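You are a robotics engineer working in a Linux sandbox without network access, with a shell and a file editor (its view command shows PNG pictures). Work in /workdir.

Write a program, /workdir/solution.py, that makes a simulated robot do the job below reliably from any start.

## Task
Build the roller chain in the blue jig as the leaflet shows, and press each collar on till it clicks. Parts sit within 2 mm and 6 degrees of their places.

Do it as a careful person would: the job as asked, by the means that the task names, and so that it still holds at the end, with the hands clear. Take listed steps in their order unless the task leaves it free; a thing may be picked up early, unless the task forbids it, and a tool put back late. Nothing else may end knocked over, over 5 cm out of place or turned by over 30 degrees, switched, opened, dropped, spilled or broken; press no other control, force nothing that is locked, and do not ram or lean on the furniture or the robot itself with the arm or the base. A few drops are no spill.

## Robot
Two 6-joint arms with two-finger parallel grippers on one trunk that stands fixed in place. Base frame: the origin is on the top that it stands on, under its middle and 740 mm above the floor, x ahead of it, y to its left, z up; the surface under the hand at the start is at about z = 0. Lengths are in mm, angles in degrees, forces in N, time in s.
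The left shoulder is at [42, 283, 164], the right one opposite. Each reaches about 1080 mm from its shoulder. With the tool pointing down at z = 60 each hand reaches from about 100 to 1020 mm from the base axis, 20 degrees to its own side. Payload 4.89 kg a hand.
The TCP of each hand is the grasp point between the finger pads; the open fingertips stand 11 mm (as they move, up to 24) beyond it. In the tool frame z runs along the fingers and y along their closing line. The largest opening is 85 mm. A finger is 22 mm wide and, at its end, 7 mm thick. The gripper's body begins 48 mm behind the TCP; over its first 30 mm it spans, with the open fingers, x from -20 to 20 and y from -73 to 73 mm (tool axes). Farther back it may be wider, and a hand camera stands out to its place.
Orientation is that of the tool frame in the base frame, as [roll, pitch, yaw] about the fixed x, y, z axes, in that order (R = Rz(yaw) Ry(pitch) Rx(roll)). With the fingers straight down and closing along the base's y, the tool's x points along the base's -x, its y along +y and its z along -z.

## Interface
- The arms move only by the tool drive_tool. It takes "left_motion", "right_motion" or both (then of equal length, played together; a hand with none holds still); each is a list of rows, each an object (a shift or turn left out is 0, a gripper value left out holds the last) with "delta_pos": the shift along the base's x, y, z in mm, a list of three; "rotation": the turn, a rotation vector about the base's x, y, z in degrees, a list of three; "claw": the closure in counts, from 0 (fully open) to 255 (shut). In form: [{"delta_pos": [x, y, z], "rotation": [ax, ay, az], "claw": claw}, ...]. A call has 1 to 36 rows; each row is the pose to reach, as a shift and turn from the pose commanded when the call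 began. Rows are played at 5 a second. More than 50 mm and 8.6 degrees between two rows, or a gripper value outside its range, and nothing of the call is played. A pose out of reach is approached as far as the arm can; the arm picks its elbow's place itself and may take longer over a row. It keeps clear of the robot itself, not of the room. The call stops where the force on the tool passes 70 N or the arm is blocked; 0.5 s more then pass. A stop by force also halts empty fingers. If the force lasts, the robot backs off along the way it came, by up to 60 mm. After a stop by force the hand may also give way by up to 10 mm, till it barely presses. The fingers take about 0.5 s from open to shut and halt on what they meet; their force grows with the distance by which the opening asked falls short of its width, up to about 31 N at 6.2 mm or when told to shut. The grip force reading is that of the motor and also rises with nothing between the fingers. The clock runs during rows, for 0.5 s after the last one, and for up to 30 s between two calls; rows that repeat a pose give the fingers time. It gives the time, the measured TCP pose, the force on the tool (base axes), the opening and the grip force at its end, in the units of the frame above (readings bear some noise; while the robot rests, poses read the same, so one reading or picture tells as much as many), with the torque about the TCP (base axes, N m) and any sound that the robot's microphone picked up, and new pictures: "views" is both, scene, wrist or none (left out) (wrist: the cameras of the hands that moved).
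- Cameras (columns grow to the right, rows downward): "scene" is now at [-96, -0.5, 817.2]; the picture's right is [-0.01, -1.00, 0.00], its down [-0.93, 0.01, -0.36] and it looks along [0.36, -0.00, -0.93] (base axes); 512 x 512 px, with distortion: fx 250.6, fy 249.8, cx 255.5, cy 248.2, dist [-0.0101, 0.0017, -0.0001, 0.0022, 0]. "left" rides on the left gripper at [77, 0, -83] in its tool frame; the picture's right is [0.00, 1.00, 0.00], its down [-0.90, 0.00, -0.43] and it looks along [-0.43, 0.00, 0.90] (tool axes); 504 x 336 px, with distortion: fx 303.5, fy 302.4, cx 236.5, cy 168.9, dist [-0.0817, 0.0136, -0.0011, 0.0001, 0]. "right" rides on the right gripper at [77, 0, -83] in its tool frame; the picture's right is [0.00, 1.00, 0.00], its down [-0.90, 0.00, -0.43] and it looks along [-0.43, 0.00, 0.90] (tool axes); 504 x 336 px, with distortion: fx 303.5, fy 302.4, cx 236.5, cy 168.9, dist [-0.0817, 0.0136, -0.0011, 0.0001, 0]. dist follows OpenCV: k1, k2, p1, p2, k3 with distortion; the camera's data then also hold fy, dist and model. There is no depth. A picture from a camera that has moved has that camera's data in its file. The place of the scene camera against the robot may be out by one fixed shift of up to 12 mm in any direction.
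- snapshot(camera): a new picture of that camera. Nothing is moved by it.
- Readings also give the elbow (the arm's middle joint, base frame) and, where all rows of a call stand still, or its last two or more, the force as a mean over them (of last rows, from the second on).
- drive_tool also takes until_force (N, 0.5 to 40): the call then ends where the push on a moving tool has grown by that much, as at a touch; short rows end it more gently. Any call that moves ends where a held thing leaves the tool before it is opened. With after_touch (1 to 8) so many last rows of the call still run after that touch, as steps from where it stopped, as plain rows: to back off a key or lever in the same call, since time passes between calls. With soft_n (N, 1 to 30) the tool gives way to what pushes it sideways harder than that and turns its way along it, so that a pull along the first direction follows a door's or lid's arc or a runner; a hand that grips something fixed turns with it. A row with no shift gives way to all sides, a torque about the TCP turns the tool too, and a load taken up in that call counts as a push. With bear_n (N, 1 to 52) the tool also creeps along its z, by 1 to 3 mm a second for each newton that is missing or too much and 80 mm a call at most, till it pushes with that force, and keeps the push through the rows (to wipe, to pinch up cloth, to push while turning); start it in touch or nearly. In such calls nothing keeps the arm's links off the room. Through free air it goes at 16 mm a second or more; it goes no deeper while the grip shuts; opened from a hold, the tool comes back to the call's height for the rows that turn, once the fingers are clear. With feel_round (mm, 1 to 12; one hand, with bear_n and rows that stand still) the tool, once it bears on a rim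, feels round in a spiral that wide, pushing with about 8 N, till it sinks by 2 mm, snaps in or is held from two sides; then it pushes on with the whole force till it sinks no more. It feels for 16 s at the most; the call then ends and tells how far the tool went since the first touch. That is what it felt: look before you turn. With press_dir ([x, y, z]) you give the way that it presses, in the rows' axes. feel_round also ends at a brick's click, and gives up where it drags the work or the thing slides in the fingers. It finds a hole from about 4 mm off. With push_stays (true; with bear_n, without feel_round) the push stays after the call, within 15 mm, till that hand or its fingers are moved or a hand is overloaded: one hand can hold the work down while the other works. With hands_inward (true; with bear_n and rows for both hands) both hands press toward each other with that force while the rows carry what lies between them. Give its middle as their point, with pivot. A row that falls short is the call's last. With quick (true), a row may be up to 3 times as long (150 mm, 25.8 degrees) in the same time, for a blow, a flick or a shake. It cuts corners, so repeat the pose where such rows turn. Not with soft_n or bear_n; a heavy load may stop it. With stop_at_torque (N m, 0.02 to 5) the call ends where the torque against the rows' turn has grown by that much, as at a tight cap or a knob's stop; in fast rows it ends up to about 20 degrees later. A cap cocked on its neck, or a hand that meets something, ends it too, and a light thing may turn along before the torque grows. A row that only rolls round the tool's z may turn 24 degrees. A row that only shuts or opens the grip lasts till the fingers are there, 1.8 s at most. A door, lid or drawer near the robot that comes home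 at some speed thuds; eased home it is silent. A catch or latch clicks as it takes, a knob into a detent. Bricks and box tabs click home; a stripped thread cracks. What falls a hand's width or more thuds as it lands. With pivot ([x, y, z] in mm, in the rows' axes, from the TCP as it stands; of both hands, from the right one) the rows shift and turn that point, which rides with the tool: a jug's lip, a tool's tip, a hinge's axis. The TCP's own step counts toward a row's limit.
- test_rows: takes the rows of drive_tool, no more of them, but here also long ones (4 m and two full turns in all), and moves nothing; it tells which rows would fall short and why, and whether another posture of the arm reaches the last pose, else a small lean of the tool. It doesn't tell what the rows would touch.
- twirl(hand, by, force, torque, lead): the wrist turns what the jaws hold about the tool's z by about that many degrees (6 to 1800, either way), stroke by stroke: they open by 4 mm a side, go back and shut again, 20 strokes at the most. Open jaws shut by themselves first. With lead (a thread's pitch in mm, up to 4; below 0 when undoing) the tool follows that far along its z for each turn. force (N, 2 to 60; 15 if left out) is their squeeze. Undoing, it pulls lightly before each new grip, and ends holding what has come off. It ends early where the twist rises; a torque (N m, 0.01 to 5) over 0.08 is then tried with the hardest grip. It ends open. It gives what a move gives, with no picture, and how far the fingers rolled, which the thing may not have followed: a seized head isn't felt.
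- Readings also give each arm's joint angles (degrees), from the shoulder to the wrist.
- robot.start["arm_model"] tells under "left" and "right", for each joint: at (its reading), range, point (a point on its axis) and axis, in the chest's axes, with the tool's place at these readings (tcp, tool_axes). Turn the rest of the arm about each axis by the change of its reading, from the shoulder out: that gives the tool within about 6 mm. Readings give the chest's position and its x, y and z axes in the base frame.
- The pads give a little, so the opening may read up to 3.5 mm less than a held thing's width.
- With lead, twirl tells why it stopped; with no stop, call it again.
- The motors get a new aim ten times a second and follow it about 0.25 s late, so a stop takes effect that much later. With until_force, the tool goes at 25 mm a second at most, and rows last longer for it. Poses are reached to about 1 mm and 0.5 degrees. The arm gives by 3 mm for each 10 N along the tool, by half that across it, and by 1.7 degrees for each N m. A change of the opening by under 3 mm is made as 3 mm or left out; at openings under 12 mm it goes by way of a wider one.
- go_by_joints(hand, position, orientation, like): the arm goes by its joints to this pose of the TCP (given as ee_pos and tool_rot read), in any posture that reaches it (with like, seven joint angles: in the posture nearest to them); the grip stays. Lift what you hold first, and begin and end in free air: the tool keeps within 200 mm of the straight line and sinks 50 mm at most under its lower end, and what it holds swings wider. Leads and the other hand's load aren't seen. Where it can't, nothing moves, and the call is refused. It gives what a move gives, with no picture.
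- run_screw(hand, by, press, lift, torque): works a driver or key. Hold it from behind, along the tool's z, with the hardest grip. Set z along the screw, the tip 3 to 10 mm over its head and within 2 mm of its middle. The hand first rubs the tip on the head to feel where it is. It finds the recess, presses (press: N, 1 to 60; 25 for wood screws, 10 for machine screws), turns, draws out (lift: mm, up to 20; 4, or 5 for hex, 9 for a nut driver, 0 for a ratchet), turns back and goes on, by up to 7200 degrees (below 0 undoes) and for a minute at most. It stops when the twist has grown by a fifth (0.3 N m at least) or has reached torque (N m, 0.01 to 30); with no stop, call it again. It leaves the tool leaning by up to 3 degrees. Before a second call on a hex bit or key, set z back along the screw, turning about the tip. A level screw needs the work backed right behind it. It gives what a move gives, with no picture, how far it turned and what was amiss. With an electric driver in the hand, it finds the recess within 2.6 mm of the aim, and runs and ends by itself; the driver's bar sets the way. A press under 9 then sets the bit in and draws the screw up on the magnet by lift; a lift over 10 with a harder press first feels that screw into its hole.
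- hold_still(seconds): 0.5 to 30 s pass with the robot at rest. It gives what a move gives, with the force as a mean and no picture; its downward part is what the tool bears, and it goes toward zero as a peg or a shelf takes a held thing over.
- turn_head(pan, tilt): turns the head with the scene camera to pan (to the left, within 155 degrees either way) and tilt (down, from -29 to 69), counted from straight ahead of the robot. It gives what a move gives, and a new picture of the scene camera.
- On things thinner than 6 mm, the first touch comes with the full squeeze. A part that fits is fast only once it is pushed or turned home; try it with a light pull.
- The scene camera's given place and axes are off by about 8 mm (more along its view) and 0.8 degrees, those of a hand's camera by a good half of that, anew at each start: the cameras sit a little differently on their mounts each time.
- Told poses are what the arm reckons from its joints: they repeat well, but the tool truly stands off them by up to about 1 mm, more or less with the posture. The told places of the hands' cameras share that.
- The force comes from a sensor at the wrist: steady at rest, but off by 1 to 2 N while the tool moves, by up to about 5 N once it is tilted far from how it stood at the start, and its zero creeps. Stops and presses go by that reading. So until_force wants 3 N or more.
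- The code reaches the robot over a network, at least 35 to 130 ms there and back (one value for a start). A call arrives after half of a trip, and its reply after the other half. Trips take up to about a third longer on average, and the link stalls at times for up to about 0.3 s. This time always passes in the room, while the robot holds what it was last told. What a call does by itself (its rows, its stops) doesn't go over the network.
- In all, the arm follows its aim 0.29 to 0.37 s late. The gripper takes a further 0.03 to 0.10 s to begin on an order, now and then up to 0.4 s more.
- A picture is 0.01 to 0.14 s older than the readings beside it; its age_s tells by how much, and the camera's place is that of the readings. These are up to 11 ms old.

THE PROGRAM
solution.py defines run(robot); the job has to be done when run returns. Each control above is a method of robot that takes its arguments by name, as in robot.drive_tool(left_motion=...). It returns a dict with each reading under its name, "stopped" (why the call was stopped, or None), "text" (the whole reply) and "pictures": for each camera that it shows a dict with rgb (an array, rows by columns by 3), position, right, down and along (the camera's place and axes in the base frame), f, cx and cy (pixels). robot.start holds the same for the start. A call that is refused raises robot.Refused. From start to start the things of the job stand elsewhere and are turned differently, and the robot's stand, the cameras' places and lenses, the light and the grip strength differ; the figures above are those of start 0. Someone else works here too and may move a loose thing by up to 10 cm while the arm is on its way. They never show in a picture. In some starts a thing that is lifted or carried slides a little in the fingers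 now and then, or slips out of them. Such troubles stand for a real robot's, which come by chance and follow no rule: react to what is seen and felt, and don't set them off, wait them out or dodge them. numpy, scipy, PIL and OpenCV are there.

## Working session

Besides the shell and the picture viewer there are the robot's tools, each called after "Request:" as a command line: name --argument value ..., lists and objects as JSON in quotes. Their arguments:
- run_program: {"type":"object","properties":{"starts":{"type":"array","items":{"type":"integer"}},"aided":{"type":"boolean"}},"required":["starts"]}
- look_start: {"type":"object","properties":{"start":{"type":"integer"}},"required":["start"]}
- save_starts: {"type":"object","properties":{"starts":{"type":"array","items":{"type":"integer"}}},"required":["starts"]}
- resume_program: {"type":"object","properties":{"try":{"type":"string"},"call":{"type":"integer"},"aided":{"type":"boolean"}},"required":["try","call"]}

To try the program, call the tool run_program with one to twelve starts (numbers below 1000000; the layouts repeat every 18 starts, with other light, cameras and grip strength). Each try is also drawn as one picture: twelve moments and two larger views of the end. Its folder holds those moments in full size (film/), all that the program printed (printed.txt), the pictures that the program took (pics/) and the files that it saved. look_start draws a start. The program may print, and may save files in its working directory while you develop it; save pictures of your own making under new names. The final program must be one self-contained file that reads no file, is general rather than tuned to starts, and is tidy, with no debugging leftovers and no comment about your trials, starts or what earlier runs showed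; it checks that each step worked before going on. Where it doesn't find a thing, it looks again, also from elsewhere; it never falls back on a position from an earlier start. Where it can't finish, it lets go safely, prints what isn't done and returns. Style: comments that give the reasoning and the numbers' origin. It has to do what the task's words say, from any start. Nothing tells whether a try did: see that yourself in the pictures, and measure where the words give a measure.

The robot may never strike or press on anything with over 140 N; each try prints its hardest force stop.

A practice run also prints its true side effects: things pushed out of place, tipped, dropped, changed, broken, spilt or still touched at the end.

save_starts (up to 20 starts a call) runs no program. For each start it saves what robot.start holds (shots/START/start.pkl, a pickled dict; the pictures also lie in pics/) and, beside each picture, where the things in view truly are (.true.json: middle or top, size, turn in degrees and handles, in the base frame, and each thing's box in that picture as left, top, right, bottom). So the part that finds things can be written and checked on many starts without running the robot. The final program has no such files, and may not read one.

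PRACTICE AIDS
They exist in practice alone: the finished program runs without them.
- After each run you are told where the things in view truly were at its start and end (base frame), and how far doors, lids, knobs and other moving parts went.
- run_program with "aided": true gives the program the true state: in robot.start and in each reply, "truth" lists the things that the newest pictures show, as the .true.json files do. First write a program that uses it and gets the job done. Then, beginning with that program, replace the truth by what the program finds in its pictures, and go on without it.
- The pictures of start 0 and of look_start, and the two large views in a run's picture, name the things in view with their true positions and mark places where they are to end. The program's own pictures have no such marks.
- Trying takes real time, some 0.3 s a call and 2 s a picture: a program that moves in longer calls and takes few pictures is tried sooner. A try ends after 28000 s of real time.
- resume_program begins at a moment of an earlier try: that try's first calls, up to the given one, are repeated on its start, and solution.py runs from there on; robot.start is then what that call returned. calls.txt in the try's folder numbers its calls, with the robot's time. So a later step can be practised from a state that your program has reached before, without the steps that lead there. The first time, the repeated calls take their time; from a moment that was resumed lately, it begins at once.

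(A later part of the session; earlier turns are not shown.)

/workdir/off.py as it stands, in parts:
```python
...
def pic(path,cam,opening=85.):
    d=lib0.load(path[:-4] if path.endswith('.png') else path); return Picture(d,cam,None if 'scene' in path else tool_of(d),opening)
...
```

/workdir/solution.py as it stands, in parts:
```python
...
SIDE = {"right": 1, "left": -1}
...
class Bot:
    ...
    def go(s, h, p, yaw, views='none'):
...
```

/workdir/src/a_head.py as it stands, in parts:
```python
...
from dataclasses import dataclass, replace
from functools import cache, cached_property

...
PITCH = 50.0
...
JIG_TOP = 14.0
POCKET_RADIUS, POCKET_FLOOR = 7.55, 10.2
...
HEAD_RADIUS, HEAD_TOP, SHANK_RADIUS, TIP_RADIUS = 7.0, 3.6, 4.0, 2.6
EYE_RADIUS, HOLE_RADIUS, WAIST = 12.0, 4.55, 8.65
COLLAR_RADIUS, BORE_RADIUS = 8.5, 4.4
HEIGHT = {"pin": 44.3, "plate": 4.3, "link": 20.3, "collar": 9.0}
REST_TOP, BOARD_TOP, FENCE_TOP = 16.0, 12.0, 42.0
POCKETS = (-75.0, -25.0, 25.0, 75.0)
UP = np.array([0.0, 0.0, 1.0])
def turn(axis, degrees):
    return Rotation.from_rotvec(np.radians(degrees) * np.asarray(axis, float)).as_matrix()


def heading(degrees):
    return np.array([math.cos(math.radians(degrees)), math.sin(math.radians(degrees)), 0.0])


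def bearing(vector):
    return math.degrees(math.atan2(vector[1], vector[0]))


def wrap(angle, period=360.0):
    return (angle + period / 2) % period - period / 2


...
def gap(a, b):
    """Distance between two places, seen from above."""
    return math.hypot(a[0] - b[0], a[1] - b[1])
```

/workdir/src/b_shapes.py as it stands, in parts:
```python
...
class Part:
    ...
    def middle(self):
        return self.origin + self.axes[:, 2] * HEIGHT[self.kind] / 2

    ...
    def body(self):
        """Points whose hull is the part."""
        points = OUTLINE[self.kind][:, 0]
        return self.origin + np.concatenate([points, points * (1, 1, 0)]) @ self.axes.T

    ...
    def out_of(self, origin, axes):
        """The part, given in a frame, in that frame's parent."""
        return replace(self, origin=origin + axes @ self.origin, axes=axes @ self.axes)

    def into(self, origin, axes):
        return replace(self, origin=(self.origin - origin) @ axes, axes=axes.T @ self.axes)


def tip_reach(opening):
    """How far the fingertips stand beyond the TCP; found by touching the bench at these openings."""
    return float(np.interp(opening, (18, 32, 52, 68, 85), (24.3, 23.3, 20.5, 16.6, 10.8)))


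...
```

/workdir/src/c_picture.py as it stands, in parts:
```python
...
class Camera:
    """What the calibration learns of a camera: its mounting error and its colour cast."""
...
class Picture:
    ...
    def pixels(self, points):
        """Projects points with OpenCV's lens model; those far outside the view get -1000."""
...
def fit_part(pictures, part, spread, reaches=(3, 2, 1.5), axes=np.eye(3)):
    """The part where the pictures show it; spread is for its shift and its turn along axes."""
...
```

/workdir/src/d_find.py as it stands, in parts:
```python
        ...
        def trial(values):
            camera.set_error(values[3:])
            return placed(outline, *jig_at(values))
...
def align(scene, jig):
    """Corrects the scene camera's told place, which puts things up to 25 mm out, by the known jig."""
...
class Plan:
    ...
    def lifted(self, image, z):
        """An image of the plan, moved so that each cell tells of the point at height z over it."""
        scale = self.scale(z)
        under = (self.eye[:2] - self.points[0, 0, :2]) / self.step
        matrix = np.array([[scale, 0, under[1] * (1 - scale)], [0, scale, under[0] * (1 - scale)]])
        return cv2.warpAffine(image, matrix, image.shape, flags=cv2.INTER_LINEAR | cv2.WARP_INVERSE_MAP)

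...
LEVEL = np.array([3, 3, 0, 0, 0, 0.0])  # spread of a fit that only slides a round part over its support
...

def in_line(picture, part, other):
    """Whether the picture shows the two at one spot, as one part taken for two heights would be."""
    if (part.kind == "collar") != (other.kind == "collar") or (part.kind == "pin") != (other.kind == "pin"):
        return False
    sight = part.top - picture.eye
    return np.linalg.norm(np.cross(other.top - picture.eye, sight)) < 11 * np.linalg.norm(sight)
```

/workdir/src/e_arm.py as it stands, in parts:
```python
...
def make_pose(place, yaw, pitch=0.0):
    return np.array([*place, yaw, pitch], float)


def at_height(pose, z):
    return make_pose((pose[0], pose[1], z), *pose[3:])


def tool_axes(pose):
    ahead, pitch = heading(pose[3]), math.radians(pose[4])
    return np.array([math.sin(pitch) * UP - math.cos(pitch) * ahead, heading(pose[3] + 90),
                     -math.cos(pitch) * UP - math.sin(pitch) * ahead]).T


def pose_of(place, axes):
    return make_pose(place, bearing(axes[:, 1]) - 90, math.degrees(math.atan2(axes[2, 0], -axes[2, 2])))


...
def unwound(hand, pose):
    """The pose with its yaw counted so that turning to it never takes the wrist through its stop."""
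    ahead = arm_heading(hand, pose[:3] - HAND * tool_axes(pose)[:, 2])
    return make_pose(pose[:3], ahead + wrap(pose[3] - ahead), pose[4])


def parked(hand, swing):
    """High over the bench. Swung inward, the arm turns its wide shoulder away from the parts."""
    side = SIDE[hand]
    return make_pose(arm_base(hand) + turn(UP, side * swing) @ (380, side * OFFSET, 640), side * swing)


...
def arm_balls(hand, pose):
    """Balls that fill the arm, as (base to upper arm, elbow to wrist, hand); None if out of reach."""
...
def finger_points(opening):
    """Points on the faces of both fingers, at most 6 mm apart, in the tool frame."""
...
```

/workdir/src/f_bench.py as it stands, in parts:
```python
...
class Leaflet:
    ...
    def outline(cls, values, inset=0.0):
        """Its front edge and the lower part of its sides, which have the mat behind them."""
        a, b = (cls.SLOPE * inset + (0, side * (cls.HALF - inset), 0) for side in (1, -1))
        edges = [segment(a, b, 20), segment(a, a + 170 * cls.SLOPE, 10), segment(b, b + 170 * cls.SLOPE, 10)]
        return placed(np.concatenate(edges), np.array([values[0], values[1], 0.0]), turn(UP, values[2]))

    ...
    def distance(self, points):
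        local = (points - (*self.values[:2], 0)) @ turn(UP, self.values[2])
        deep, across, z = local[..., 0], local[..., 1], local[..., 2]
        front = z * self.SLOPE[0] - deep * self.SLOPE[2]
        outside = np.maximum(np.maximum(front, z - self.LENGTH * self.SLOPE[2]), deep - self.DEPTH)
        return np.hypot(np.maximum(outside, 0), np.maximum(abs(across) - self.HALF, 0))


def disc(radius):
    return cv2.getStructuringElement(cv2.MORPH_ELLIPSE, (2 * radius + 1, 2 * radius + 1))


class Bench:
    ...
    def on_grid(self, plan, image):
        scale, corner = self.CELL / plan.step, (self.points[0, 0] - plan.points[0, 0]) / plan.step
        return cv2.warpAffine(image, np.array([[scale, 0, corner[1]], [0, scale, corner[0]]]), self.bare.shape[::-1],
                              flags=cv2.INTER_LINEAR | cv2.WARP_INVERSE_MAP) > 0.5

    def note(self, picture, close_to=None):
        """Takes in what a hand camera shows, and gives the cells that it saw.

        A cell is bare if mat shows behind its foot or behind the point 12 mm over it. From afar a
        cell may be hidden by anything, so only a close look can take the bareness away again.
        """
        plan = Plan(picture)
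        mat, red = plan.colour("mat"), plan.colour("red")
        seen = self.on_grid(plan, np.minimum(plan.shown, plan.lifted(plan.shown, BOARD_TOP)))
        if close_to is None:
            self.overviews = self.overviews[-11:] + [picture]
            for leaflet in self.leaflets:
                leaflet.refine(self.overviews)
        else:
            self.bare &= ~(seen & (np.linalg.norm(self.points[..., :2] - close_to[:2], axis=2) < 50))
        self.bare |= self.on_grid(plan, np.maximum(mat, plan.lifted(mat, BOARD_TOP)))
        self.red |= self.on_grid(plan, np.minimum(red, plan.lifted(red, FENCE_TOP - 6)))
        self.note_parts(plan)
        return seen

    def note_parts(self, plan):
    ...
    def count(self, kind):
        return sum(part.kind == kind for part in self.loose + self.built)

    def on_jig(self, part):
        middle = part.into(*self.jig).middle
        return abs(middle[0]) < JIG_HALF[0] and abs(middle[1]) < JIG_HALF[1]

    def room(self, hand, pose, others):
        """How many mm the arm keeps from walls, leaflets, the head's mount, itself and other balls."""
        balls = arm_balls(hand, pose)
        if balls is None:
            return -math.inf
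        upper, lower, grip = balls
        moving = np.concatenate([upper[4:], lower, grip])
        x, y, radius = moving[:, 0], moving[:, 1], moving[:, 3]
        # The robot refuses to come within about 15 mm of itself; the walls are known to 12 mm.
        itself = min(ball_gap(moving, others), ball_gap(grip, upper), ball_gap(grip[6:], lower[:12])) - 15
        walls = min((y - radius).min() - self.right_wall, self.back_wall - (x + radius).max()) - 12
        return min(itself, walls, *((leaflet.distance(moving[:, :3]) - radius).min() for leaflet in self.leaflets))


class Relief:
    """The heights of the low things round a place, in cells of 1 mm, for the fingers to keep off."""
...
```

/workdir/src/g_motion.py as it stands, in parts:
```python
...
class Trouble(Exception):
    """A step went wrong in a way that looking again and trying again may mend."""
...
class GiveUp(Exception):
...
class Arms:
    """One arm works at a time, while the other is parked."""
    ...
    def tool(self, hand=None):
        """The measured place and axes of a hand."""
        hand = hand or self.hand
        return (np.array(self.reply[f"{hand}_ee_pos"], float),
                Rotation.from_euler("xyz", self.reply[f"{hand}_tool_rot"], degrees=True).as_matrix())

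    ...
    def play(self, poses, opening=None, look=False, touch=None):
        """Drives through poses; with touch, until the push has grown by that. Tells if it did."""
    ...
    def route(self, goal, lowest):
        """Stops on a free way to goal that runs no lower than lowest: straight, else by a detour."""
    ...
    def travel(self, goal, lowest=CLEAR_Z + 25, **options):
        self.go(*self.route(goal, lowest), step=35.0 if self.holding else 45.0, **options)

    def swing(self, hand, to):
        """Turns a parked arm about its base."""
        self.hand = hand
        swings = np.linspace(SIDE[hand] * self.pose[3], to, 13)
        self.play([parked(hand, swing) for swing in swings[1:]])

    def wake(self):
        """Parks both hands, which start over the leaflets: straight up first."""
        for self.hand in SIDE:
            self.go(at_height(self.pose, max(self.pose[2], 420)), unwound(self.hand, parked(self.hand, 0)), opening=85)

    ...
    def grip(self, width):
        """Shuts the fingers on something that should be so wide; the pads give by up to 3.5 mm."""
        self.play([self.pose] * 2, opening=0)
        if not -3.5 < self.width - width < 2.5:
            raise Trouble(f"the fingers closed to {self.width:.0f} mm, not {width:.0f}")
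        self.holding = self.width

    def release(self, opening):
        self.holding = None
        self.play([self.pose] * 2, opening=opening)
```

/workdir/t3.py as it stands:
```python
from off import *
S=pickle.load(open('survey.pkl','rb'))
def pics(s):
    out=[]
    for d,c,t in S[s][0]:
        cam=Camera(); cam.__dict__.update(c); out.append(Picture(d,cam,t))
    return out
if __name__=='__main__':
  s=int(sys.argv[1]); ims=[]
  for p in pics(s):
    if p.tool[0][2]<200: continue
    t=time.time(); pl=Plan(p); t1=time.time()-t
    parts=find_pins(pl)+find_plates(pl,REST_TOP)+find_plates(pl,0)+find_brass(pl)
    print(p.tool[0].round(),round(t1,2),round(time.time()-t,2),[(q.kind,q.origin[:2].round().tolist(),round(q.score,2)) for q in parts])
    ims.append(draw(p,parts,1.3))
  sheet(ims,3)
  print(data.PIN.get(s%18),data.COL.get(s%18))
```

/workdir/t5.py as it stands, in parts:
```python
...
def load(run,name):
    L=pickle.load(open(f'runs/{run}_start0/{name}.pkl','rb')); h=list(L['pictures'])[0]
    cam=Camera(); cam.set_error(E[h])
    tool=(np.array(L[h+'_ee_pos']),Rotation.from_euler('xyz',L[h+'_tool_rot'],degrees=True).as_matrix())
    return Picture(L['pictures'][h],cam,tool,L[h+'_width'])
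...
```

```bash
cd /workdir; python3 - <<'E'
s=open('src/f_bench.py').read()
s=s.replace('''"""Takes in what a hand camera shows, and gives the cells that it saw.''','''"""Takes in what a hand camera shows, and gives the cells that it saw and those that were bare.''')
s=s.replace('''        self.bare |= self.on_grid(plan, np.maximum(mat, plan.lifted(mat, BOARD_TOP)))
''','''        bare = self.on_grid(plan, np.maximum(mat, plan.lifted(mat, BOARD_TOP)))
        self.bare |= bare
''').replace("        return seen\n","        return seen, bare\n")
s=s.replace("the walls are known to 12 mm","the walls are known to 10 mm").replace(".max()) - 12",".max()) - 10")
open('src/f_bench.py','w').write(s)
s=open('src/d_find.py').read()
s=s.replace('''def in_line(''','''def measure(pictures, part):
    """The part as two close looks from different heights show it, on whichever floor they agree on."""
    sight = part.middle - pictures[-1].eye
    spread = LEVEL if part.kind in ROUND else (3, 3, 0, 0, 0, 5)
    trials = [fit_part(pictures, part.moved(sight * (floor - part.floor) / sight[2]), spread, (6, 4, 3, 2, 1.5))
              for floor in (0.0, BOARD_TOP, JIG_TOP, REST_TOP, FENCE_TOP)]
    return max(trials, key=lambda trial: trial.score)


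def in_line(''')
open('src/d_find.py','w').write(s)
s=open('src/a_head.py').read()
s=s.replace('''REST_TOP, BOARD''','''ROUND = ("pin", "collar")
REST_TOP, BOARD''')
open('src/a_head.py','w').write(s)
E
cat > src/h_grasp.py <<'E'
# ---------------------------------------------------------------------------------------------
# Ways to take a part and to put it down
# ---------------------------------------------------------------------------------------------

WIDTH = {"pin": 2 * SHANK_RADIUS, "plate": 18.5, "link": 18.5, "collar": 2 * COLLAR_RADIUS}
LENGTH = PITCH + 2 * EYE_RADIUS
# Fingertips over the part's floor: a pin is held above its centre of weight, a plate as deep as can be.
TIPS = {"pin": 24.0, "plate": 0.5, "link": 2.0, "collar": 1.8}


@dataclass
class Grasp:
    pose: np.ndarray
    width: float
    opening: float
    cost: float
    exact: bool  # good enough to build with; else the part is first set aside on the mat
    hand: str = ""


def grasp_pose(point, yaw, pitch, shift, tips, width):
    """Fingers round a point, moved by shift along their width, their lowest corner at height tips."""
    axes = tool_axes(make_pose(point, yaw, pitch))
    place = point - shift * axes[:, 0]
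    lowest = place[2] + tip_reach(width) * axes[2, 2] - 11 * abs(axes[2, 0])
    return make_pose(place + axes[:, 2] * (tips - lowest) / axes[2, 2], yaw, pitch)


def grasps_of(part):
    kind, floor, width = part.kind, part.floor, WIDTH[part.kind]
    # Only on the mat or the rest is a part's height known well enough to build with at once.
    exact = floor < 1 or (kind == "plate" and abs(floor - REST_TOP) < 1)
    if kind in ROUND:
        for yaw, shift, lift, spare in product(range(0, 360, 15), (0, 5, -5), (0, 7) if kind == "pin" else (0,), (10, 6)):
            pose = grasp_pose(part.middle, yaw, 0, shift, floor + TIPS[kind] + lift, width)
            # A pin's fingers open wider than its head, so that they clear it in a pocket's rim too.
            opening = max(width, 2 * HEAD_RADIUS) + spare
            yield Grasp(pose, width, opening, abs(shift) + lift + 10 - spare, exact)
        return
    along = bearing(part.axes[:, 0])
    for yaw in (along, along + 180):
        for pitch in (0, 15, -15, 25, -25) if kind == "link" else (0,):
            pose = grasp_pose(part.middle, yaw, pitch, 0, floor + TIPS[kind], width)
            yield Grasp(pose, width, 31, abs(pitch), exact and not pitch)
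            if floor < 1:
                pose = grasp_pose(part.middle, yaw + 90, pitch, 0, floor + TIPS[kind], LENGTH)
                yield Grasp(pose, LENGTH, 85, 10 + abs(pitch), False)


def squared(held):
    """A part in the tool frame, as the flat pads centre it and turn it square to themselves."""
    closing = np.array([0.0, 1.0, 0.0])
    if held.kind in ROUND:
        across = closing - held.axes[:, 2] * held.axes[1, 2]
    else:
        nearest = np.argmax(abs(held.axes[1]))
        across = held.axes[:, nearest] * np.sign(held.axes[1, nearest])
    return held.moved(-closing * held.middle[1], np.degrees(np.cross(across / np.linalg.norm(across), closing)))


def upright_pitch(held):
    """The tool's pitch at which the held part stands upright."""
    return math.degrees(math.atan2(held.axes[0, 2], -held.axes[2, 2]))


def hanging(held, pitch):
    """The held part about the TCP, with the tool at yaw 0 and that pitch."""
    return held.out_of(np.zeros(3), tool_axes(make_pose((0, 0, 0), 0, pitch)))


def seating_poses(held, seat):
    """The poses that put the held part on its seat, either way round."""
    pitch = upright_pitch(held)
    level = hanging(held, pitch)
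    first = bearing(seat.axes[:, 0]) - (0 if held.kind in ROUND else bearing(level.axes[:, 0]))
    return [make_pose(seat.origin - turn(UP, yaw) @ level.origin, yaw, pitch)
            for yaw in first + np.arange(0, 360, 30 if held.kind in ROUND else 180)]


E
sed -i 's/^from functools import cache, cached_property/from functools import cache, cached_property\nfrom itertools import product/' src/a_head.py
cat > src/i_job.py <<'E'
# ---------------------------------------------------------------------------------------------
# The job
# ---------------------------------------------------------------------------------------------

# The leaflet's steps, as each part's seat in the jig's frame.
SEATS = [Part(kind, np.array([x, 0.0, z]), np.eye(3)) for kind, places, z in (
    ("pin", POCKETS, POCKET_FLOOR), ("plate", (-50, 50), JIG_TOP), ("link", (-100, 0, 100), 18.2),
    ("plate", (-50, 50), 38.3), ("collar", POCKETS, 42.4)) for x in places]
NEEDED = {kind: sum(seat.kind == kind for seat in SEATS) for kind in HEIGHT}
PIN_TOP = POCKET_FLOOR + HEIGHT["pin"]
TRIES = 10


def cramp(room):
    """What it costs to have only so much room."""
    return max(0.0, COMFORT - room) ** 2 / 5 if room > 2 else math.inf


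class Job:
    def __init__(self, robot):
        self.robot, self.arms = robot, Arms(robot)
        self.bench, self.jigs, self.pressed, self.failed = None, {}, 0, []

    # ----- Getting to know the bench -----

    def prepare(self):
        arms = self.arms
        arms.wake()
        scene, jig = self.find_jig()
        self.bench = arms.bench = Bench(scene, jig)
        # The left arm goes first: it has no wall beside it, and the wall's place isn't yet sure.
        arms.swing("right", IDLE_SWING)
        arms.hand = "left"
        pictures = self.calibrate(jig)
        align(scene, self.jigs["left"])
        self.bench = arms.bench = Bench(scene, self.jigs["left"])
        self.cells = self.bench.points[::8, ::8]
        x, y = self.cells[..., 0], self.cells[..., 1]
        # Parts may lie anywhere on the mat before the leaflets, even just inside the fence.
        self.mat = (x > 10) & (x < 580) & (y < self.bench.jig[0][1] + 430)
        for leaflet in self.bench.leaflets:
            self.mat &= leaflet.distance(self.cells) > 0
        self.unsearched = 1.0 * self.mat
        self.used_views = []
        for picture in pictures:
            self.note(picture)
        arms.use("right")
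        for picture in self.calibrate(self.jigs["left"]):
            self.note(picture)

    def find_jig(self):
        pan, tilt = self.robot.start["head pan, tilt"]
        for looks in ((), (pan - 20, tilt - 8), (pan + 20, tilt - 8), (0, 50)):
            reply = self.robot.turn_head(pan=looks[0], tilt=looks[1]) if looks else self.robot.snapshot(camera="scene")
            scene = Picture(reply["pictures"]["scene"], Camera())
            jig = find_jig(scene, (50, -600), (600, 400))
            if jig:
                return scene, jig
        raise GiveUp("the jig wasn't found")

    def calibrate(self, jig):
        """Looks at the jig from three sides, and from places far apart along it, which fixes its yaw."""
        arms, hand = self.arms, self.arms.hand
        side, pictures = SIDE[hand], []
        views = ((20, 0, 200, 0), (0, -130 * side, 110, 0), (0, 130 * side, 110, 0), (0, 40 * side, 110, 90 * side),
                 (0, 0, 110, -90 * side))
        for lift in (0, 30):
            for x, y, z, yaw in views:
                nearby = (make_pose(jig[0] + (x + dx, y + dy * side, z + lift), yaw + turned)
                          for dx, dy, turned in sorted(product((0, 25, 50), range(0, 201, 25), (0, 20, -20)),
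                                                       key=lambda shift: np.abs(shift).sum()))
                view = next((pose for pose in nearby if arms.room(hand, pose) > 20), None)
                if view is not None:
                    arms.travel(view, lowest=110, look=True)
                    pictures.append(arms.picture)
            if len(pictures) >= 3:
                self.jigs[hand], agreement = calibrate(pictures, jig)
                if agreement > 0.7:
                    return pictures
        raise GiveUp(f"the {hand} hand's camera couldn't be calibrated on the jig")

    def view_quality(self, pose):
        """How well each cell shows from a pose: best a little ahead of the point under the camera."""
        best = pose[:3] - 10 * heading(pose[3])
        return np.exp(-((self.cells[..., :2] - best[:2]) ** 2).sum(2) / (0.85 * pose[2]) ** 2)

    def note(self, picture, close_to=None):
        seen, bare = self.bench.note(picture, close_to)
        empty = cv2.erode(bare.astype(np.uint8), disc(6))[::8, ::8] > 0
        quality = self.view_quality(pose_of(*picture.tool))
        self.unsearched *= np.where(empty, 0, 1 - quality * np.where(seen[::8, ::8], 0.9, 0.3))

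    def suspect(self, place):
        """A part has gone from here, and may be anywhere, but most likely near."""
        near = np.exp(-((self.cells[..., :2] - place[:2]) ** 2).sum(2) / 130 ** 2)
        self.unsearched = np.maximum(self.unsearched, self.mat * (0.15 + 3 * near))

    def search(self):
        """Looks where most is still unseen, until all parts are known or nothing is left to see."""
        arms, bench = self.arms, self.bench
        while any(bench.count(kind) < needed for kind, needed in NEEDED.items()):
            views = []
            for x, y, yaw in product((120, 190, 260, 330, 400, 460), self.cells[0, ::4, 1], range(0, 360, 45)):
                pose = make_pose((x, y, 220), yaw)
                ahead = (self.cells - pose[:3]) @ heading(yaw)
                gain = (self.unsearched * self.view_quality(pose) * (ahead > -85)).sum()
                gain *= 0.3 ** sum(gap(pose, old) < 40 and abs(wrap(yaw - old[3])) < 30 for old in self.used_views)
                for hand in SIDE:
                    way = gap(pose, arms.pose) + 2 * abs(unwound(hand, pose)[3] - arms.pose[3]) if hand == arms.hand else 3000
                    if gain > 2:
                        views.append((gain / (1500 + way), hand, pose))
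            views.sort(key=lambda view: -view[0])
            hand, pose = next(((hand, pose) for _, hand, pose in views if arms.room(hand, pose) > 20), (None, None))
            if hand is None:
                return
            self.used_views.append(pose)
            arms.use(hand)
            arms.travel(pose, opening=85, look=True)
            self.note(arms.picture)

    # ----- Taking a part -----

    def seating(self, hand, held, seat, yaw):
        """The cost and the pose of the best way to seat the held part, coming from that yaw."""
        return min(((cramp(self.arms.room(hand, pose)) + abs(unwound(hand, pose)[3] - yaw) / 60, pose)
                    for pose in seating_poses(held, seat.out_of(*self.jigs[hand]))), key=lambda way: way[0])

    def best_grasp(self, part, seat, hands=tuple(SIDE), least=1.0):
        """Weighs the room for arm and fingers, a change of hands and a detour over the mat."""
        arms, relief = self.arms, Relief(self.bench, part.middle, part)
        options = []
        for grasp in grasps_of(part):
            room = relief.room(grasp.pose, grasp.opening)
            if room < least:
                continue
            grasp.cost += 2 * max(0.0, 8 - max(room, 0)) ** 1.5
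            grasp.cost += 30 * sum(gap(pose, grasp.pose) < 15 and abs(wrap(pose[3] - grasp.pose[3], 180)) < 25 for pose in self.failed)
            for hand in hands:
                turning = abs(unwound(hand, grasp.pose)[3] - arms.pose[3]) / 30 if hand == arms.hand else 25
                options.append(replace(grasp, hand=hand, cost=grasp.cost + turning))
        best = None
        for grasp in sorted(options, key=lambda grasp: grasp.cost):
            if best and grasp.cost > best.cost:
                break
            grasp.cost += cramp(min(arms.room(grasp.hand, at_height(grasp.pose, z)) for z in (grasp.pose[2], 70, 120)))
            if grasp.cost < (best.cost if best else math.inf) and seat:
                held = part.into(grasp.pose[:3], tool_axes(grasp.pose))
                extra = self.seating(grasp.hand, held, seat, unwound(grasp.hand, grasp.pose)[3])[0] if grasp.exact else math.inf
                grasp.exact, grasp.cost = extra < 80, grasp.cost + min(extra, 80)
            if grasp.cost < (best.cost if best else math.inf):
                best = grasp
        return best

    def look_at(self, part, grasp, z):
        """A close look from over the grasp. Gives the picture and the part as it is found in it."""
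        arms, bench = self.arms, self.bench
        arms.use(grasp.hand)
        while z > 120 and arms.room(grasp.hand, at_height(grasp.pose, z)) < 10:
            z -= 20
        arms.travel(at_height(grasp.pose, z), opening=grasp.opening, look=True)
        picture = arms.picture
        if part in bench.loose:
            bench.loose.remove(part)
        self.note(picture, close_to=part.middle)
        again = [other for other in bench.loose if other.kind == part.kind and gap(other.middle, part.middle) < 20]
        if not again:
            self.suspect(part.middle)
            raise Trouble(f"the {part.kind} isn't where it was")
        return picture, min(again, key=lambda other: gap(other.middle, part.middle))

    def take(self, part, seat):
        """Picks the part up. Gives it in the tool frame, and the grasp."""
        arms, bench = self.arms, self.bench
        # What hasn't been seen from close by counts as an obstacle, so at first the fingers' room is no bar.
        grasp = self.best_grasp(part, seat, least=-math.inf)
        pictures = []
        for z in (190, CLEAR_Z + 18):
            if grasp is None:
                break
            picture, part = self.look_at(part, grasp, z)
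            pictures.append(picture)
            if len(pictures) == 2:
                bench.loose.remove(part)
                part = measure(pictures, part)
                if part.score < 0.55:
                    raise Trouble(f"the {part.kind} couldn't be measured")
                bench.loose.append(part)
            grasp = self.best_grasp(part, seat, (arms.hand,), 1.0 if len(pictures) == 2 else -math.inf)
        if grasp is None:
            part.score = 0
            raise Trouble(f"there is no room to take the {part.kind}")
        pose = unwound(arms.hand, grasp.pose)
        if np.abs(pose[3:] - arms.pose[3:]).max() > 5:
            arms.travel(at_height(pose, CLEAR_Z + 25), opening=grasp.opening)
        arms.go(at_height(pose, pose[2] + 40), opening=grasp.opening)
        self.failed.append(pose)
        arms.go(pose, step=5, touch=5)
        if arms.tool()[0][2] > pose[2] + 4:
            raise Trouble(f"the fingers met something on the way to the {part.kind}")
        try:
            arms.grip(grasp.width)
        except Trouble:
            arms.release(grasp.opening)
            raise
        self.failed.pop()
        bench.loose.remove(part)
        return squared(part.into(*arms.tool())), grasp

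    # ----- Putting it down -----

    def carrying_height(self, held):
        return CLEAR_Z + max(25.0, held.body[:, 2].max())

    def set_aside(self, held, opening):
        """Stands the held part on the nearest free piece of mat that the left arm reaches well."""
        arms, bench = self.arms, self.bench
        pitch = float(np.clip(upright_pitch(held), -35, 65))
        level = hanging(held, pitch)
        fingers = finger_points(arms.width) @ tool_axes(make_pose((0, 0, 0), 0, pitch))[2]
        height = -min(level.floor, fingers.min())
        space = cv2.distanceTransform(bench.bare.astype(np.uint8), cv2.DIST_L2, 5)[::8, ::8] * bench.CELL
        for other in bench.loose:
            space = np.minimum(space, np.linalg.norm(self.cells[..., None, :2] - other.body[::4, :2], axis=3).min(2))
        space -= 0 if held.kind in ROUND else PITCH / 2
        costs = np.linalg.norm(self.cells - arms.pose[:3] * (1, 1, 0), axis=2) + 12 * np.maximum(0, 55 - space)
        for spot in self.cells[space > 20][np.argsort(costs[space > 20])]:
            if min(arms.room("left", make_pose(spot + 30 * UP, yaw)) for yaw in (0, -90)) < COMFORT:
                continue
            poses = [unwound(arms.hand, make_pose(spot + height * UP - turn(UP, yaw) @ (level.middle * (1, 1, 0)), yaw, pitch))
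                     for yaw in arms.pose[3] + np.arange(0, 360, 30)]
            poses = [pose for pose in poses if min(arms.room(arms.hand, at_height(pose, z)) for z in (height, 120)) > 18]
            relief = Relief(bench, spot) if poses else None
            poses = [pose for pose in poses if relief.room(pose, opening) > 6]
            if poses:
                break
        else:
            raise Trouble("there is no free place on the mat")
        pose = min(poses, key=lambda pose: abs(pose[3] - arms.pose[3]))
        arms.travel(at_height(pose, height + 14), self.carrying_height(held))
        arms.go(at_height(pose, height - 8), step=2.5, touch=4)
        arms.release(opening)
        arms.go(at_height(arms.pose, CLEAR_Z + 35))
        bench.loose.append(Part(held.kind, spot.copy(), turn(UP, pose[3] + bearing(level.axes[:, 0]))))

    def in_hand(self, held):
        """The held part as the newest picture shows it, and whether it has slid in the fingers."""
        picture = self.arms.picture
        expected = held.out_of(*picture.tool)
        found = fit_part([picture], expected, (2, 0.4, 0.3, 0, 4, 0.5), (5, 3, 2, 1.5), picture.tool[1])
        moved = np.linalg.norm(picture.pixels(found.outline[:, 0]) - picture.pixels(expected.outline[:, 0]), axis=1)
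        return found.into(*picture.tool), found.score < 0.55 or moved.mean() > 4

    def insert(self, held, seat, opening):
        """Lowers the held part on to its seat by feel. Tells whether it got there."""
        arms, kind = self.arms, held.kind
        pose = self.seating(arms.hand, held, seat, arms.pose[3])[1]
        height = self.carrying_height(held)
        arms.travel(at_height(pose, height), height, look=True)
        found, slid = self.in_hand(held)
        if slid:
            return False
        pose = unwound(arms.hand, self.seating(arms.hand, held, seat, arms.pose[3])[1])
        way_in = JIG_TOP - POCKET_FLOOR if kind == "pin" else PIN_TOP - seat.origin[2]
        # The part's place is least sure along the fingers' width, so a miss is sought there first.
        for shift in ((0, 0), (1, 0), (-1, 0), (0, 0.8), (0, -0.8), (2, 0), (-2, 0)):
            aim = pose + np.r_[tool_axes(pose)[:, :2] @ shift * (0.8 if kind == "pin" else 1.3), 0, 0]
            over = at_height(aim, pose[2] + way_in + 5)
            arms.go(over)
            arms.go(at_height(aim, pose[2] - 2), step=3, touch=6)
            if arms.tool()[0][2] - pose[2] < (2.6 if kind == "pin" else 4):
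                arms.release(opening)
                arms.go(at_height(arms.pose, CLEAR_Z + 25), look=True)
                return True
            arms.go(at_height(arms.pose, over[2]))
        return False

    def sits(self, seat):
        """Whether the newest picture shows a part on that seat."""
        target = seat.out_of(*self.jigs[self.arms.hand])
        found = fit_part([self.arms.picture], target, (1.5, 1.5, 0, 0, 0, 0 if seat.kind in ROUND else 2), (4, 3, 2, 1.5))
        return found.score > 0.5 and gap(found.origin, target.origin) < 1.8

    def press(self, seat):
        """A gripped collar slides in the pads before it clicks, so the fingertips push on its top."""
        arms = self.arms
        top = seat.out_of(*self.jigs[arms.hand]).top
        pose = make_pose(top + tip_reach(0) * UP, arms.pose[3])
        for force in (30, 36, 40):
            if arms.clicked:
                break
            arms.go(at_height(pose, pose[2] + 10), opening=2 * SHANK_RADIUS + 3)
            # The arm gives 0.3 mm for each N, so the aim lies that much deeper.
            arms.go(at_height(pose, pose[2] - 0.3 * force - 4), step=1.5, touch=force)
            arms.go(at_height(arms.pose, CLEAR_Z + 25))
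        self.pressed += arms.clicked

    # ----- The steps -----

    def choose(self, seat):
        """The next part to take: first any that lies on the jig, then the handiest of the kind needed."""
        bench = self.bench
        self.search()
        if not any(part.kind == seat.kind for part in bench.loose):
            self.unsearched = 1.0 * self.mat
            self.search()
        parts = [part for part in bench.loose if bench.on_jig(part)] or [part for part in bench.loose if part.kind == seat.kind]
        if not parts:
            raise GiveUp(f"no {seat.kind} was found")

        def cost(part):
            grasp = self.best_grasp(part, seat if part.kind == seat.kind else None, least=-math.inf)
            return grasp.cost + gap(part.middle, self.arms.pose) / 40 + 200 * (1 - part.score) if grasp else math.inf
        return min(parts, key=cost)

    def add(self, seat):
        arms, bench = self.arms, self.bench
        for _ in range(TRIES):
            try:
                part = self.choose(seat)
                wanted = part.kind == seat.kind and not bench.on_jig(part)
                held, grasp = self.take(part, seat if wanted else None)
                arms.clicked = False
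                if not (wanted and grasp.exact and self.insert(held, seat, grasp.opening)):
                    self.set_aside(held, grasp.opening)
                    continue
                if not self.sits(seat):
                    self.suspect(arms.pose)
                    raise Trouble(f"the {seat.kind} doesn't sit right")
                bench.built.append(seat.out_of(*bench.jig))
                if seat.kind == "collar":
                    self.press(seat)
                return
            except Trouble as trouble:
                print(f"Trying again, as {trouble}.")
                if isinstance(trouble, Slipped):
                    self.suspect(arms.pose)
                arms.go(at_height(arms.pose, max(arms.pose[2], CLEAR_Z + 35)))
        raise GiveUp(f"a {seat.kind} couldn't be put in")

    def finish(self):
        self.arms.travel(parked(self.arms.hand, 0))


def run(robot):
    job = Job(robot)
    try:
        job.prepare()
        for seat in SEATS:
            job.add(seat)
    except (GiveUp, Trouble) as reason:
        print(f"Not done: {reason}.")
    job.finish()
    print(f"{len(job.bench.built)} of {len(SEATS)} parts are in, and {job.pressed} of 4 collars clicked.")
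E
cat > src/z_dev.py <<'E'


# ======== development wrapper ========
import pickle, traceback, time as _time
np.set_printoptions(precision=1, suppress=True, linewidth=200)
LOG = []
def log(*a):
    LOG.append(' '.join(str(x) for x in a))
def _f(x):
    if isinstance(x, Part): return f"{x.kind}{x.middle.round(1).tolist()} y{bearing(x.axes[:,0]):.0f} l{x.lean:.0f} s{x.score:.2f}"
    if isinstance(x, Grasp): return f"G({x.hand} {x.pose.round(1).tolist()} o{x.opening} c{x.cost:.0f} {'E' if x.exact else 'rough'})"
    if isinstance(x, np.ndarray): return str(x.round(1).tolist())
    if isinstance(x, Picture): return 'pic'
    if isinstance(x, (tuple, list)): return '(' + ', '.join(_f(y) for y in x) + ')'
    if isinstance(x, float): return f'{x:.2f}'
    return str(x)
CALLS = [0]; JOB = []
def _wrap(owner, name, args=True):
    fn = getattr(owner, name) if isinstance(owner, type) else owner[name]
    def w(*a, **k):
        b = a[1:] if isinstance(owner, type) else a
        try: r = fn(*a, **k)
        except Exception as e:
            log(f"#{CALLS[0]} {name}", _f(b) if args else '', 'RAISED', repr(e)); raise
        log(f"#{CALLS[0]} {name}", _f(b) if args else '', '->', _f(r)); return r
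    setattr(owner, name, w) if isinstance(owner, type) else owner.__setitem__(name, w)
for _n in ('look_at', 'take', 'set_aside', 'in_hand', 'insert', 'sits', 'press', 'choose'): _wrap(Job, _n)
for _n in ('measure', 'calibrate'): _wrap(globals(), _n, False)
class Spy:
    def __init__(s, r): s.r, s.start, s.Refused, s.rec = r, r.start, r.Refused, []
    def __getattr__(s, n):
        def f(**k):
            L = getattr(s.r, n)(**k); CALLS[0] += 1
            h = 'left' if 'left_motion' in k else 'right'
            extra = [l[:130] for l in L['text'].split('\n') if l.startswith('heard') or 'out of reach' in l or (l.startswith('stopped') and 'as much as was asked' not in l)]
            if n == 'drive_tool':
                log(f"   #{CALLS[0]} t{L['time']:.0f} {h[0]} n{len(k[h+'_motion'])}", L[h + '_ee_pos'], f"y{wrap(L[h+'_tool_rot'][2]-180):.0f} w{L[h+'_width']}", 'F' + str(L[h + '_wrist_force']) if 'until_force' in k else '', 'TOUCH' if L['stopped'] else '', 'PIC' if L.get('pictures') else '', *extra)
            if L.get('pictures'):
                pickle.dump({'L': L, 'cams': {h: c.__dict__ for h, c in JOB[0].arms.cameras.items()}}, open(f'c{CALLS[0]:03d}.pkl', 'wb'))
            return L
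        return f
_init = Job.__init__
def _init2(self, robot): JOB.append(self); _init(self, robot)
Job.__init__ = _init2
_print = print
def print(*a): log('PRINT', *a); _print(f'#{CALLS[0]}', *a)
_run = run
def run(robot):
    try: _run(Spy(robot))
    except Exception: log(traceback.format_exc()); _print(traceback.format_exc()[-600:])
    finally:
        open('log.txt', 'w').write('\n'.join(LOG))
        j = JOB[0]; _print('time', j.arms.reply['time'], 'calls', CALLS[0])
        pickle.dump({'jigs': j.jigs, 'cams': {h: c.__dict__ for h, c in j.arms.cameras.items()}}, open('cal.pkl', 'wb'))
E
cat > mk.sh <<'E'
#!/bin/bash
cd /workdir
if [ "$1" = final ]; then cat $(ls src/[a-y]_*.py) > solution.py; else cat src/[a-z]_*.py > solution.py; fi
python3 -m py_compile solution.py && wc -l solution.py
E
chmod +x mk.sh; ./mk.sh
```

```text
1490 solution.py
```

```bash
cd /workdir; cat > t9.py <<'E'
from t3 import *
class Stub:
    start=pickle.load(open('shots/0/start.pkl','rb'))
def job_of(s):
    F=sorted(glob.glob(f'runs/006_start{s}/pics/*scene.png'))
    sc=pic(F[1],Camera()); jig=S[s][1]; align(sc,jig)
    j=Job(Stub); j.bench=j.arms.bench=B=Bench(sc,jig); j.jigs={'left':jig,'right':jig}
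    for p in pics(s): 
        if p.tool[0][2]>150: B.note(p)
    j.arms.hand='left'; j.arms.aims['left']=(jig[0]+100*UP,tool_axes(make_pose((0,0,0),-90)))
    return j
if __name__=='__main__':
  for s in map(int,sys.argv[1:]):
    j=job_of(s); B=j.bench; out=[]; t=time.time()
    for q in list(B.loose):
        if q.kind=='collar':
            B.loose.remove(q); q=q.moved((0,0,(14 if B.on_jig(q) else 0)-q.floor)); B.loose.append(q)
    for q in sorted(B.loose,key=lambda q:q.kind):
        seat=next(x for x in SEATS if x.kind==q.kind)
        g=j.best_grasp(q,seat,least=-math.inf)
        if g is None: out.append(f'{q.kind[:3]}{q.middle[:2].round().astype(int)} NONE'); continue
        j.arms.hand=g.hand; j.arms.aims[g.hand]=(B.jig[0]+(0,60,100),tool_axes(make_pose((0,0,0),0)))
        try: n=len(j.arms.route(at_height(g.pose,93),93))
        except Trouble: n='NOROUTE'
        j.arms.hand='left'; j.arms.aims['left']=(B.jig[0]+100*UP,tool_axes(make_pose((0,0,0),-90)))
        if g.cost>12 or n!=2: out.append(f'{q.kind[:3]}{q.middle[:2].round().astype(int)} {g.hand[0]} y{wrap(g.pose[3]):.0f} p{g.pose[4]:.0f} c{g.cost:.0f}{"" if g.exact else " rough"} r{j.arms.room(g.hand,g.pose):.0f} f{Relief(B,q.middle,q).room(g.pose,g.opening):.0f} n{n}')
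    print(s,len(B.loose),round(time.time()-t,1),' | '.join(out))
E
python3 t9.py 19 20 21 23 24 25 26 27 29 31 32 35
```

```text
19 14 1.0 col[ 201 -144] l y-90 p0 c0 r117 f10 n1 | col[357 -20] l y-90 p0 c0 r63 f38 n1 | col[ 315 -175] l y-180 p0 c3 r87 f13 n1 | col[268   1] l y-90 p0 c80 rough r120 f65 n1 | lin[386  91] l y-58 p0 c2 r40 f36 n1 | lin[495 211] l y-26 p0 c91 r4 f28 n1 | lin[ 69 134] l y-57 p0 c15 r17 f70 n2 | pin[184 -86] l y-90 p0 c0 r71 f82 n1 | pin[309 125] l y-90 p0 c0 r112 f27 n1 | pin[152  23] l y-120 p0 c1 r30 f81 n1 | pla[ 312 -294] l y-82 p0 c0 r107 f8 n1 | pla[ 268 -300] l y-82 p0 c0 r94 f8 n1 | pla[ 225 -306] l y-82 p0 c0 r56 f8 n1 | pla[ 355 -289] l y-82 p0 c0 r78 f8 n1
20 15 1.0 col[493 210] l y-75 p0 c90 r4 f27 n2 | col[342 130] l y-90 p0 c0 r65 f23 n1 | col[197 -24] l y-90 p0 c0 r60 f12 n1 | col[200  95] l y-90 p0 c0 r88 f11 n1 | lin[120 -22] l y-175 p0 c15 r18 f15 n1 | lin[ 456 -294] l y11 p0 c86 r5 f11 n1 | lin[ 327 -172] l y-11 p0 c4 r93 f14 n1 | pin[333   9] l y-90 p0 c0 r83 f23 n1 | pin[390  23] l y-90 p0 c0 r32 f23 n1 | pin[413 -41] l y-30 p0 c2 r27 f14 n1 | pin[135  50] l y-120 p0 c1 r28 f102 n1 | pla[ 208 -301] l y-99 p0 c0 r57 f8 n1 | pla[ 251 -308] l y-99 p0 c0 r83 f8 n1 | pla[ 295 -315] l y-99 p0 c0 r111 f8 n1 | pla[ 164 -294] l y-99 p0 c0 r40 f8 n1
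21 15 1.4 col[ 90 -28] NONE | col[ 173 -107] l y-90 p0 c0 r73 f37 n1 | col[ 199 -171] l y-90 p0 c0 r123 f12 n1 | col[420 172] l y-90 p0 c21 r75 f4 n1 | lin[ 176 -251] l y-135 p0 c2 r84 f34 n1 | lin[383 -95] l y-53 p0 c2 r39 f36 n1 | lin[363  -5] l y-1 p0 c4 r55 f27 n1 | pin[155 -29] l y-75 p0 c1 r28 f80 n1 | pin[ 326 -173] l y-90 p0 c0 r107 f29 n1 | pin[ 387 -199] l y-90 p0 c0 r57 f30 n1 | pin[491  51] l y-75 p0 c65 r8 f38 n1 | pla[ 213 -380] l y-90 p0 c45 r10 f9 n1 | pla[ 258 -380] l y-90 p0 c0 r52 f9 n1 | pla[ 302 -380] l y-90 p0 c0 r91 f9 n1 | pla[ 346 -380] l y-90 p0 c0 r98 f9 n1
23 15 1.2 col[ 331 -193] l y-90 p0 c0 r84 f13 n1 | col[ 263 -219] l y-90 p0 c80 rough r111 f27 n1 | col[ 270 -131] l y-90 p0 c80 rough r120 f35 n1 | col[341 173] l y-90 p0 c34 r126 f2 n1 | lin[ 67 -82] l y141 p-15 c131 rough r15 f74 n1 | lin[ 371 -147] l y-10 p0 c4 r61 f21 n1 | lin[349  11] l y-26 p0 c3 r77 f20 n1 | pin[ 201 -115] l y-90 p0 c0 r101 f12 n1 | pin[ 164 -142] l y-90 p0 c0 r87 f12 n1 | pin[471  61] l y-90 p0 c0 r24 f40 n1 | pin[196 100] l y-90 p0 c0 r89 f24 n1 | pla[ 274 -406] l y-100 p0 c0 r65 f8 n1 | pla[ 231 -398] l y-100 p0 c1 r24 f8 n1 | pla[ 360 -421] r y-100 p0 c25 r74 f8 n1 | pla[ 317 -414] l y-100 p0 c0 r78 f8 n1
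24 15 0.9 col[148 -38] l y-75 p0 c1 r23 f61 n1 | col[271 -34] l y-90 p0 c80 rough r120 f50 n1 | col[458 205] l y-90 p0 c0 r52 f14 n1 | col[204 228] l y-150 p0 c11 r18 f11 n1 | lin[ 316 -241] l y-107 p0 c46 r103 f0 n1 | lin[ 383 -243] l y-86 p0 c0 r86 f19 n1 | lin[369  -7] l y-84 p0 c0 r48 f46 n1 | pin[ 330 -109] l y-90 p0 c0 r114 f17 n1 | pin[ 355 -145] l y-90 p0 c0 r100 f18 n1 | pin[367 -75] l y-90 p0 c0 r75 f17 n1 | pin[151 187] l y-90 p0 c0 r42 f58 n1 | pla[ 229 -350] l y-94 p0 c0 r38 f8 n1 | pla[ 273 -353] l y-94 p0 c0 r76 f8 n1 | pla[ 185 -346] l y-94 p0 c76 r6 f8 n1 | pla[ 317 -357] l y-94 p0 c0 r104 f8 n1
25 15 1.0 col[ 191 -135] l y-90 p0 c0 r103 f20 n1 | col[322 -85] l y-30 p0 c2 r123 f8 n1 | col[359 193] l y-90 p0 c45 r74 f0 n1 | col[416 253] l y-105 p0 c15 r25 f5 n1 | lin[98 49] l y173 p-15 c104 rough r20 f35 n1 | lin[162 -31] l y139 p0 c7 r54 f48 n1 | lin[360  90] l y-170 p0 c4 r57 f42 n1 | pin[368 -83] l y-90 p0 c0 r77 f87 n1 | pin[302 261] l y-90 p0 c7 r76 f13 n1 | pin[190 268] l y-150 p0 c23 r17 f31 n1 | pin[180 139] l y-90 p0 c0 r84 f44 n1 | pla[ 349 -298] l y-71 p0 c1 r113 f9 n1 | pla[ 432 -270] l y-71 p0 c1 r66 f8 n1 | pla[ 391 -284] l y-71 p0 c1 r99 f8 n1 | pla[ 474 -256] l y-72 p0 c1 r41 f8 n1
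26 15 0.7 col[280 238] l y-90 p0 c45 r57 f0 n1 | col[389  61] l y-90 p0 c0 r56 f26 n1 | col[193  79] l y-90 p0 c0 r74 f18 n1 | col[99 97] l y-105 p0 c1 r27 f60 n1 | lin[364 -40] l y-101 p0 c1 r87 f42 n1 | lin[500 232] l y-103 p0 c1 r38 f33 n1 | lin[186  -1] l y-112 p0 c1 r52 f20 n1 | pin[183 -94] l y-90 p0 c0 r74 f77 n1 | pin[388 108] l y-90 p0 c0 r64 f44 n1 | pin[166 185] l y-90 p0 c0 r47 f53 n1 | pin[405 268] l y-90 p0 c2 r104 f7 n1 | pla[ 246 -360] l y-63 p0 c1 r45 f9 n1 | pla[ 285 -340] l y-63 p0 c1 r88 f8 n1 | pla[ 363 -301] l y-63 p0 c1 r115 f8 n1 | pla[ 324 -321] l y-63 p0 c1 r116 f8 n1
27 14 1.2 col[ 144 -119] l y-90 p0 c0 r58 f67 n1 | col[142 -23] l y-150 p0 c2 r28 f58 n1 | col[272 -82] l y-90 p0 c80 rough r120 f20 n1 | col[250 115] l y-30 p0 c89 rough r119 f7 n1 | lin[ 190 -284] l y-129 p0 c2 r67 f16 n1 | lin[ 365 -157] l y-179 p0 c4 r64 f32 n1 | pin[ 309 -119] l y-90 p0 c0 r118 f34 n1 | pin[389   5] l y-90 p0 c0 r43 f45 n1 | pin[210 166] l y-90 p0 c0 r77 f10 n1 | pin[179 240] l y-90 p0 c8 r24 f45 n1 | pla[ 304 -284] l y-90 p0 c0 r105 f9 n1 | pla[ 348 -284] l y-90 p0 c2 r109 f7 n1 | pla[ 260 -284] l y-90 p0 c0 r100 f9 n1 | pla[ 390 -284] l y-90 p0 c2 r87 f7 n1
29 14 1.7 col[ 175 -209] l y-90 p0 c0 r118 f37 n1 | col[ 241 -270] l y-90 p0 c80 rough r97 f57 n1 | col[ 265 -157] l y-90 p0 c80 rough r120 f17 n1 | col[ 233 -350] l y-90 p0 c45 r42 f0 n1 | lin[  45 -132] l y128 p-15 c110 rough r47 f40 n1 | lin[ 170 -355] l y180 p-15 c118 rough r18 f28 n1 | lin[ 365 -224] l y-161 p0 c4 r40 f35 n1 | pin[154 -18] l y-60 p0 c1 r30 f31 n1 | pin[ 93 -43] l y165 p0 c60 r10 f32 n1 | pin[ 317 -144] l y-90 p0 c0 r103 f27 n1 | pin[498  12] l y-90 p0 c0 r53 f66 n1 | pla[ 244 -560] r y-71 p0 c127 r6 f52 n2 | pla[ 328 -533] r y-69 p0 c25 r69 f8 n1 | pla[ 369 -517] r y111 p0 c25 r81 f8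 n1
31 15 1.8 col[318   4] l y-90 p0 c0 r60 f30 n1 | col[337 223] l y-90 p0 c45 r102 f0 n1 | col[364  89] l y-60 p0 c1 r28 f22 n1 | col[247 125] l y-105 p0 c28 r107 f3 n1 | lin[139 -29] l y177 p0 c5 r38 f37 n1 | lin[ 110 -119] l y165 p0 c5 r49 f48 n1 | lin[339 -60] l y-30 p0 c3 r58 f33 n1 | pin[403 197] l y-90 p0 c0 r85 f50 n1 | pin[253 275] l y-90 p0 c20 r37 f4 n1 | pin[125  85] l y-105 p0 c1 r32 f59 n1 | pin[ 44 232] l y105 p0 c44 r14 f117 n1 | pla[ 294 -278] l y-76 p0 c1 r96 f8 n1 | pla[ 337 -267] l y-76 p0 c1 r58 f8 n1 | pla[ 209 -299] l y-76 p0 c1 r46 f8 n1 | pla[ 251 -288] l y-76 p0 c1 r85 f8 n1
32 15 1.0 col[121 -37] l y-180 p0 c4 r22 f35 n1 | col[ 257 -124] l y-90 p0 c80 rough r120 f21 n1 | col[388 -25] l y-90 p0 c0 r58 f23 n1 | col[343  35] l y-90 p0 c0 r90 f23 n1 | lin[362 -75] l y-23 p0 c3 r103 f16 n1 | lin[ 515 -307] l y-178 p0 c4 r34 f75 n1 | lin[ 364 -193] l y-118 p0 c1 r107 f40 n1 | pin[180 -54] l y-90 p0 c0 r53 f102 n1 | pin[414 250] l y-150 p0 c2 r30 f11 n1 | pin[201  66] l y-90 p0 c0 r78 f34 n1 | pin[ 91 192] l y-90 p0 c0 r25 f128 n1 | pla[ 190 -303] l y-100 p0 c1 r46 f8 n1 | pla[ 277 -319] l y-100 p0 c1 r98 f8 n1 | pla[ 233 -311] l y-100 p0 c1 r68 f8 n1 | pla[ 146 -296] l y-100 p0 c1 r31 f9 n1
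35 15 0.7 col[155  -8] l y-60 p0 c1 r27 f28 n1 | col[303  -7] l y0 p0 c14 r125 f6 n1 | col[299 241] l y-90 p0 c45 r69 f0 n1 | col[243 220] l y-90 p0 c45 r44 f0 n1 | lin[ 405 -406] l y-18 p-15 c97 rough r68 f89 n1 | lin[ 357 -129] l y-59 p0 c2 r66 f34 n1 | lin[ 98 173] l y-122 p0 c2 r27 f22 n1 | pin[161 -63] l y-90 p0 c0 r40 f115 n1 | pin[392 -39] l y-90 p0 c0 r43 f46 n1 | pin[176 151] l y-90 p0 c0 r75 f45 n1 | pin[422 179] l y-90 p0 c0 r35 f12 n1 | pla[ 340 -251] l y-70 p0 c1 r76 f8 n1 | pla[ 299 -267] l y-70 p0 c1 r104 f8 n1 | pla[ 258 -282] l y-70 p0 c1 r92 f8 n1 | pla[ 217 -297] l y-70 p0 c1 r51 f8 n1
```

```bash
cd /workdir; cat src/[a-y]_*.py > solution.py; cat >> solution.py <<'E'

import pickle
def run(robot):
    job=Job(robot); A=job.arms; A.wake(); scene,jig=job.find_jig(); A.bench=Bench(scene,jig); A.swing('right',IDLE_SWING); A.hand='left'
    rng=np.random.default_rng(0); out=[]
    def test(tag,p):
        p=unwound(A.hand,p); place,axes=A.aims[A.hand]
        if arm_balls(A.hand,p) is None: return
        P=[at_height(p,z) for z in (p[2]+70,p[2])]
        d=P[0][3]-A.pose[3]
        if abs(d)>170: return
        rows=[{"delta_pos": (q[:3]-place).tolist(),"rotation": Rotation.from_matrix(tool_axes(q)@axes.T).as_rotvec(degrees=True).tolist(),"claw":170} for q in P]
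        L=robot.test_rows(**{A.hand+'_motion':rows}); out.append((tag,A.hand,p,L['text'],{k:v for k,v in L.items() if k not in('text','pictures')}))
        if len(out)<3: print(L)
    def around(tag,c,r0,r1,a0,a1,n):
        for k in range(n): test(tag,make_pose(np.array([*c,26.])+rng.uniform(r0,r1)*heading(rng.uniform(a0,a1)),rng.uniform(-180,180)))
    A.travel(make_pose((200,0,100),-60)); A.play([A.pose],opening=28)
    around('head',(0,0),70,150,-70,70,260)
    A.travel(make_pose((230,-250,100),-60))
    around('base',(60,-420),100,200,-10,100,200)
    A.travel(make_pose((230,180,100),-90))
    around('own',(60,420),165,260,-100,-10,160)
    pickle.dump(out,open('tests.pkl','wb'))
E
```

```text
(no output)
```

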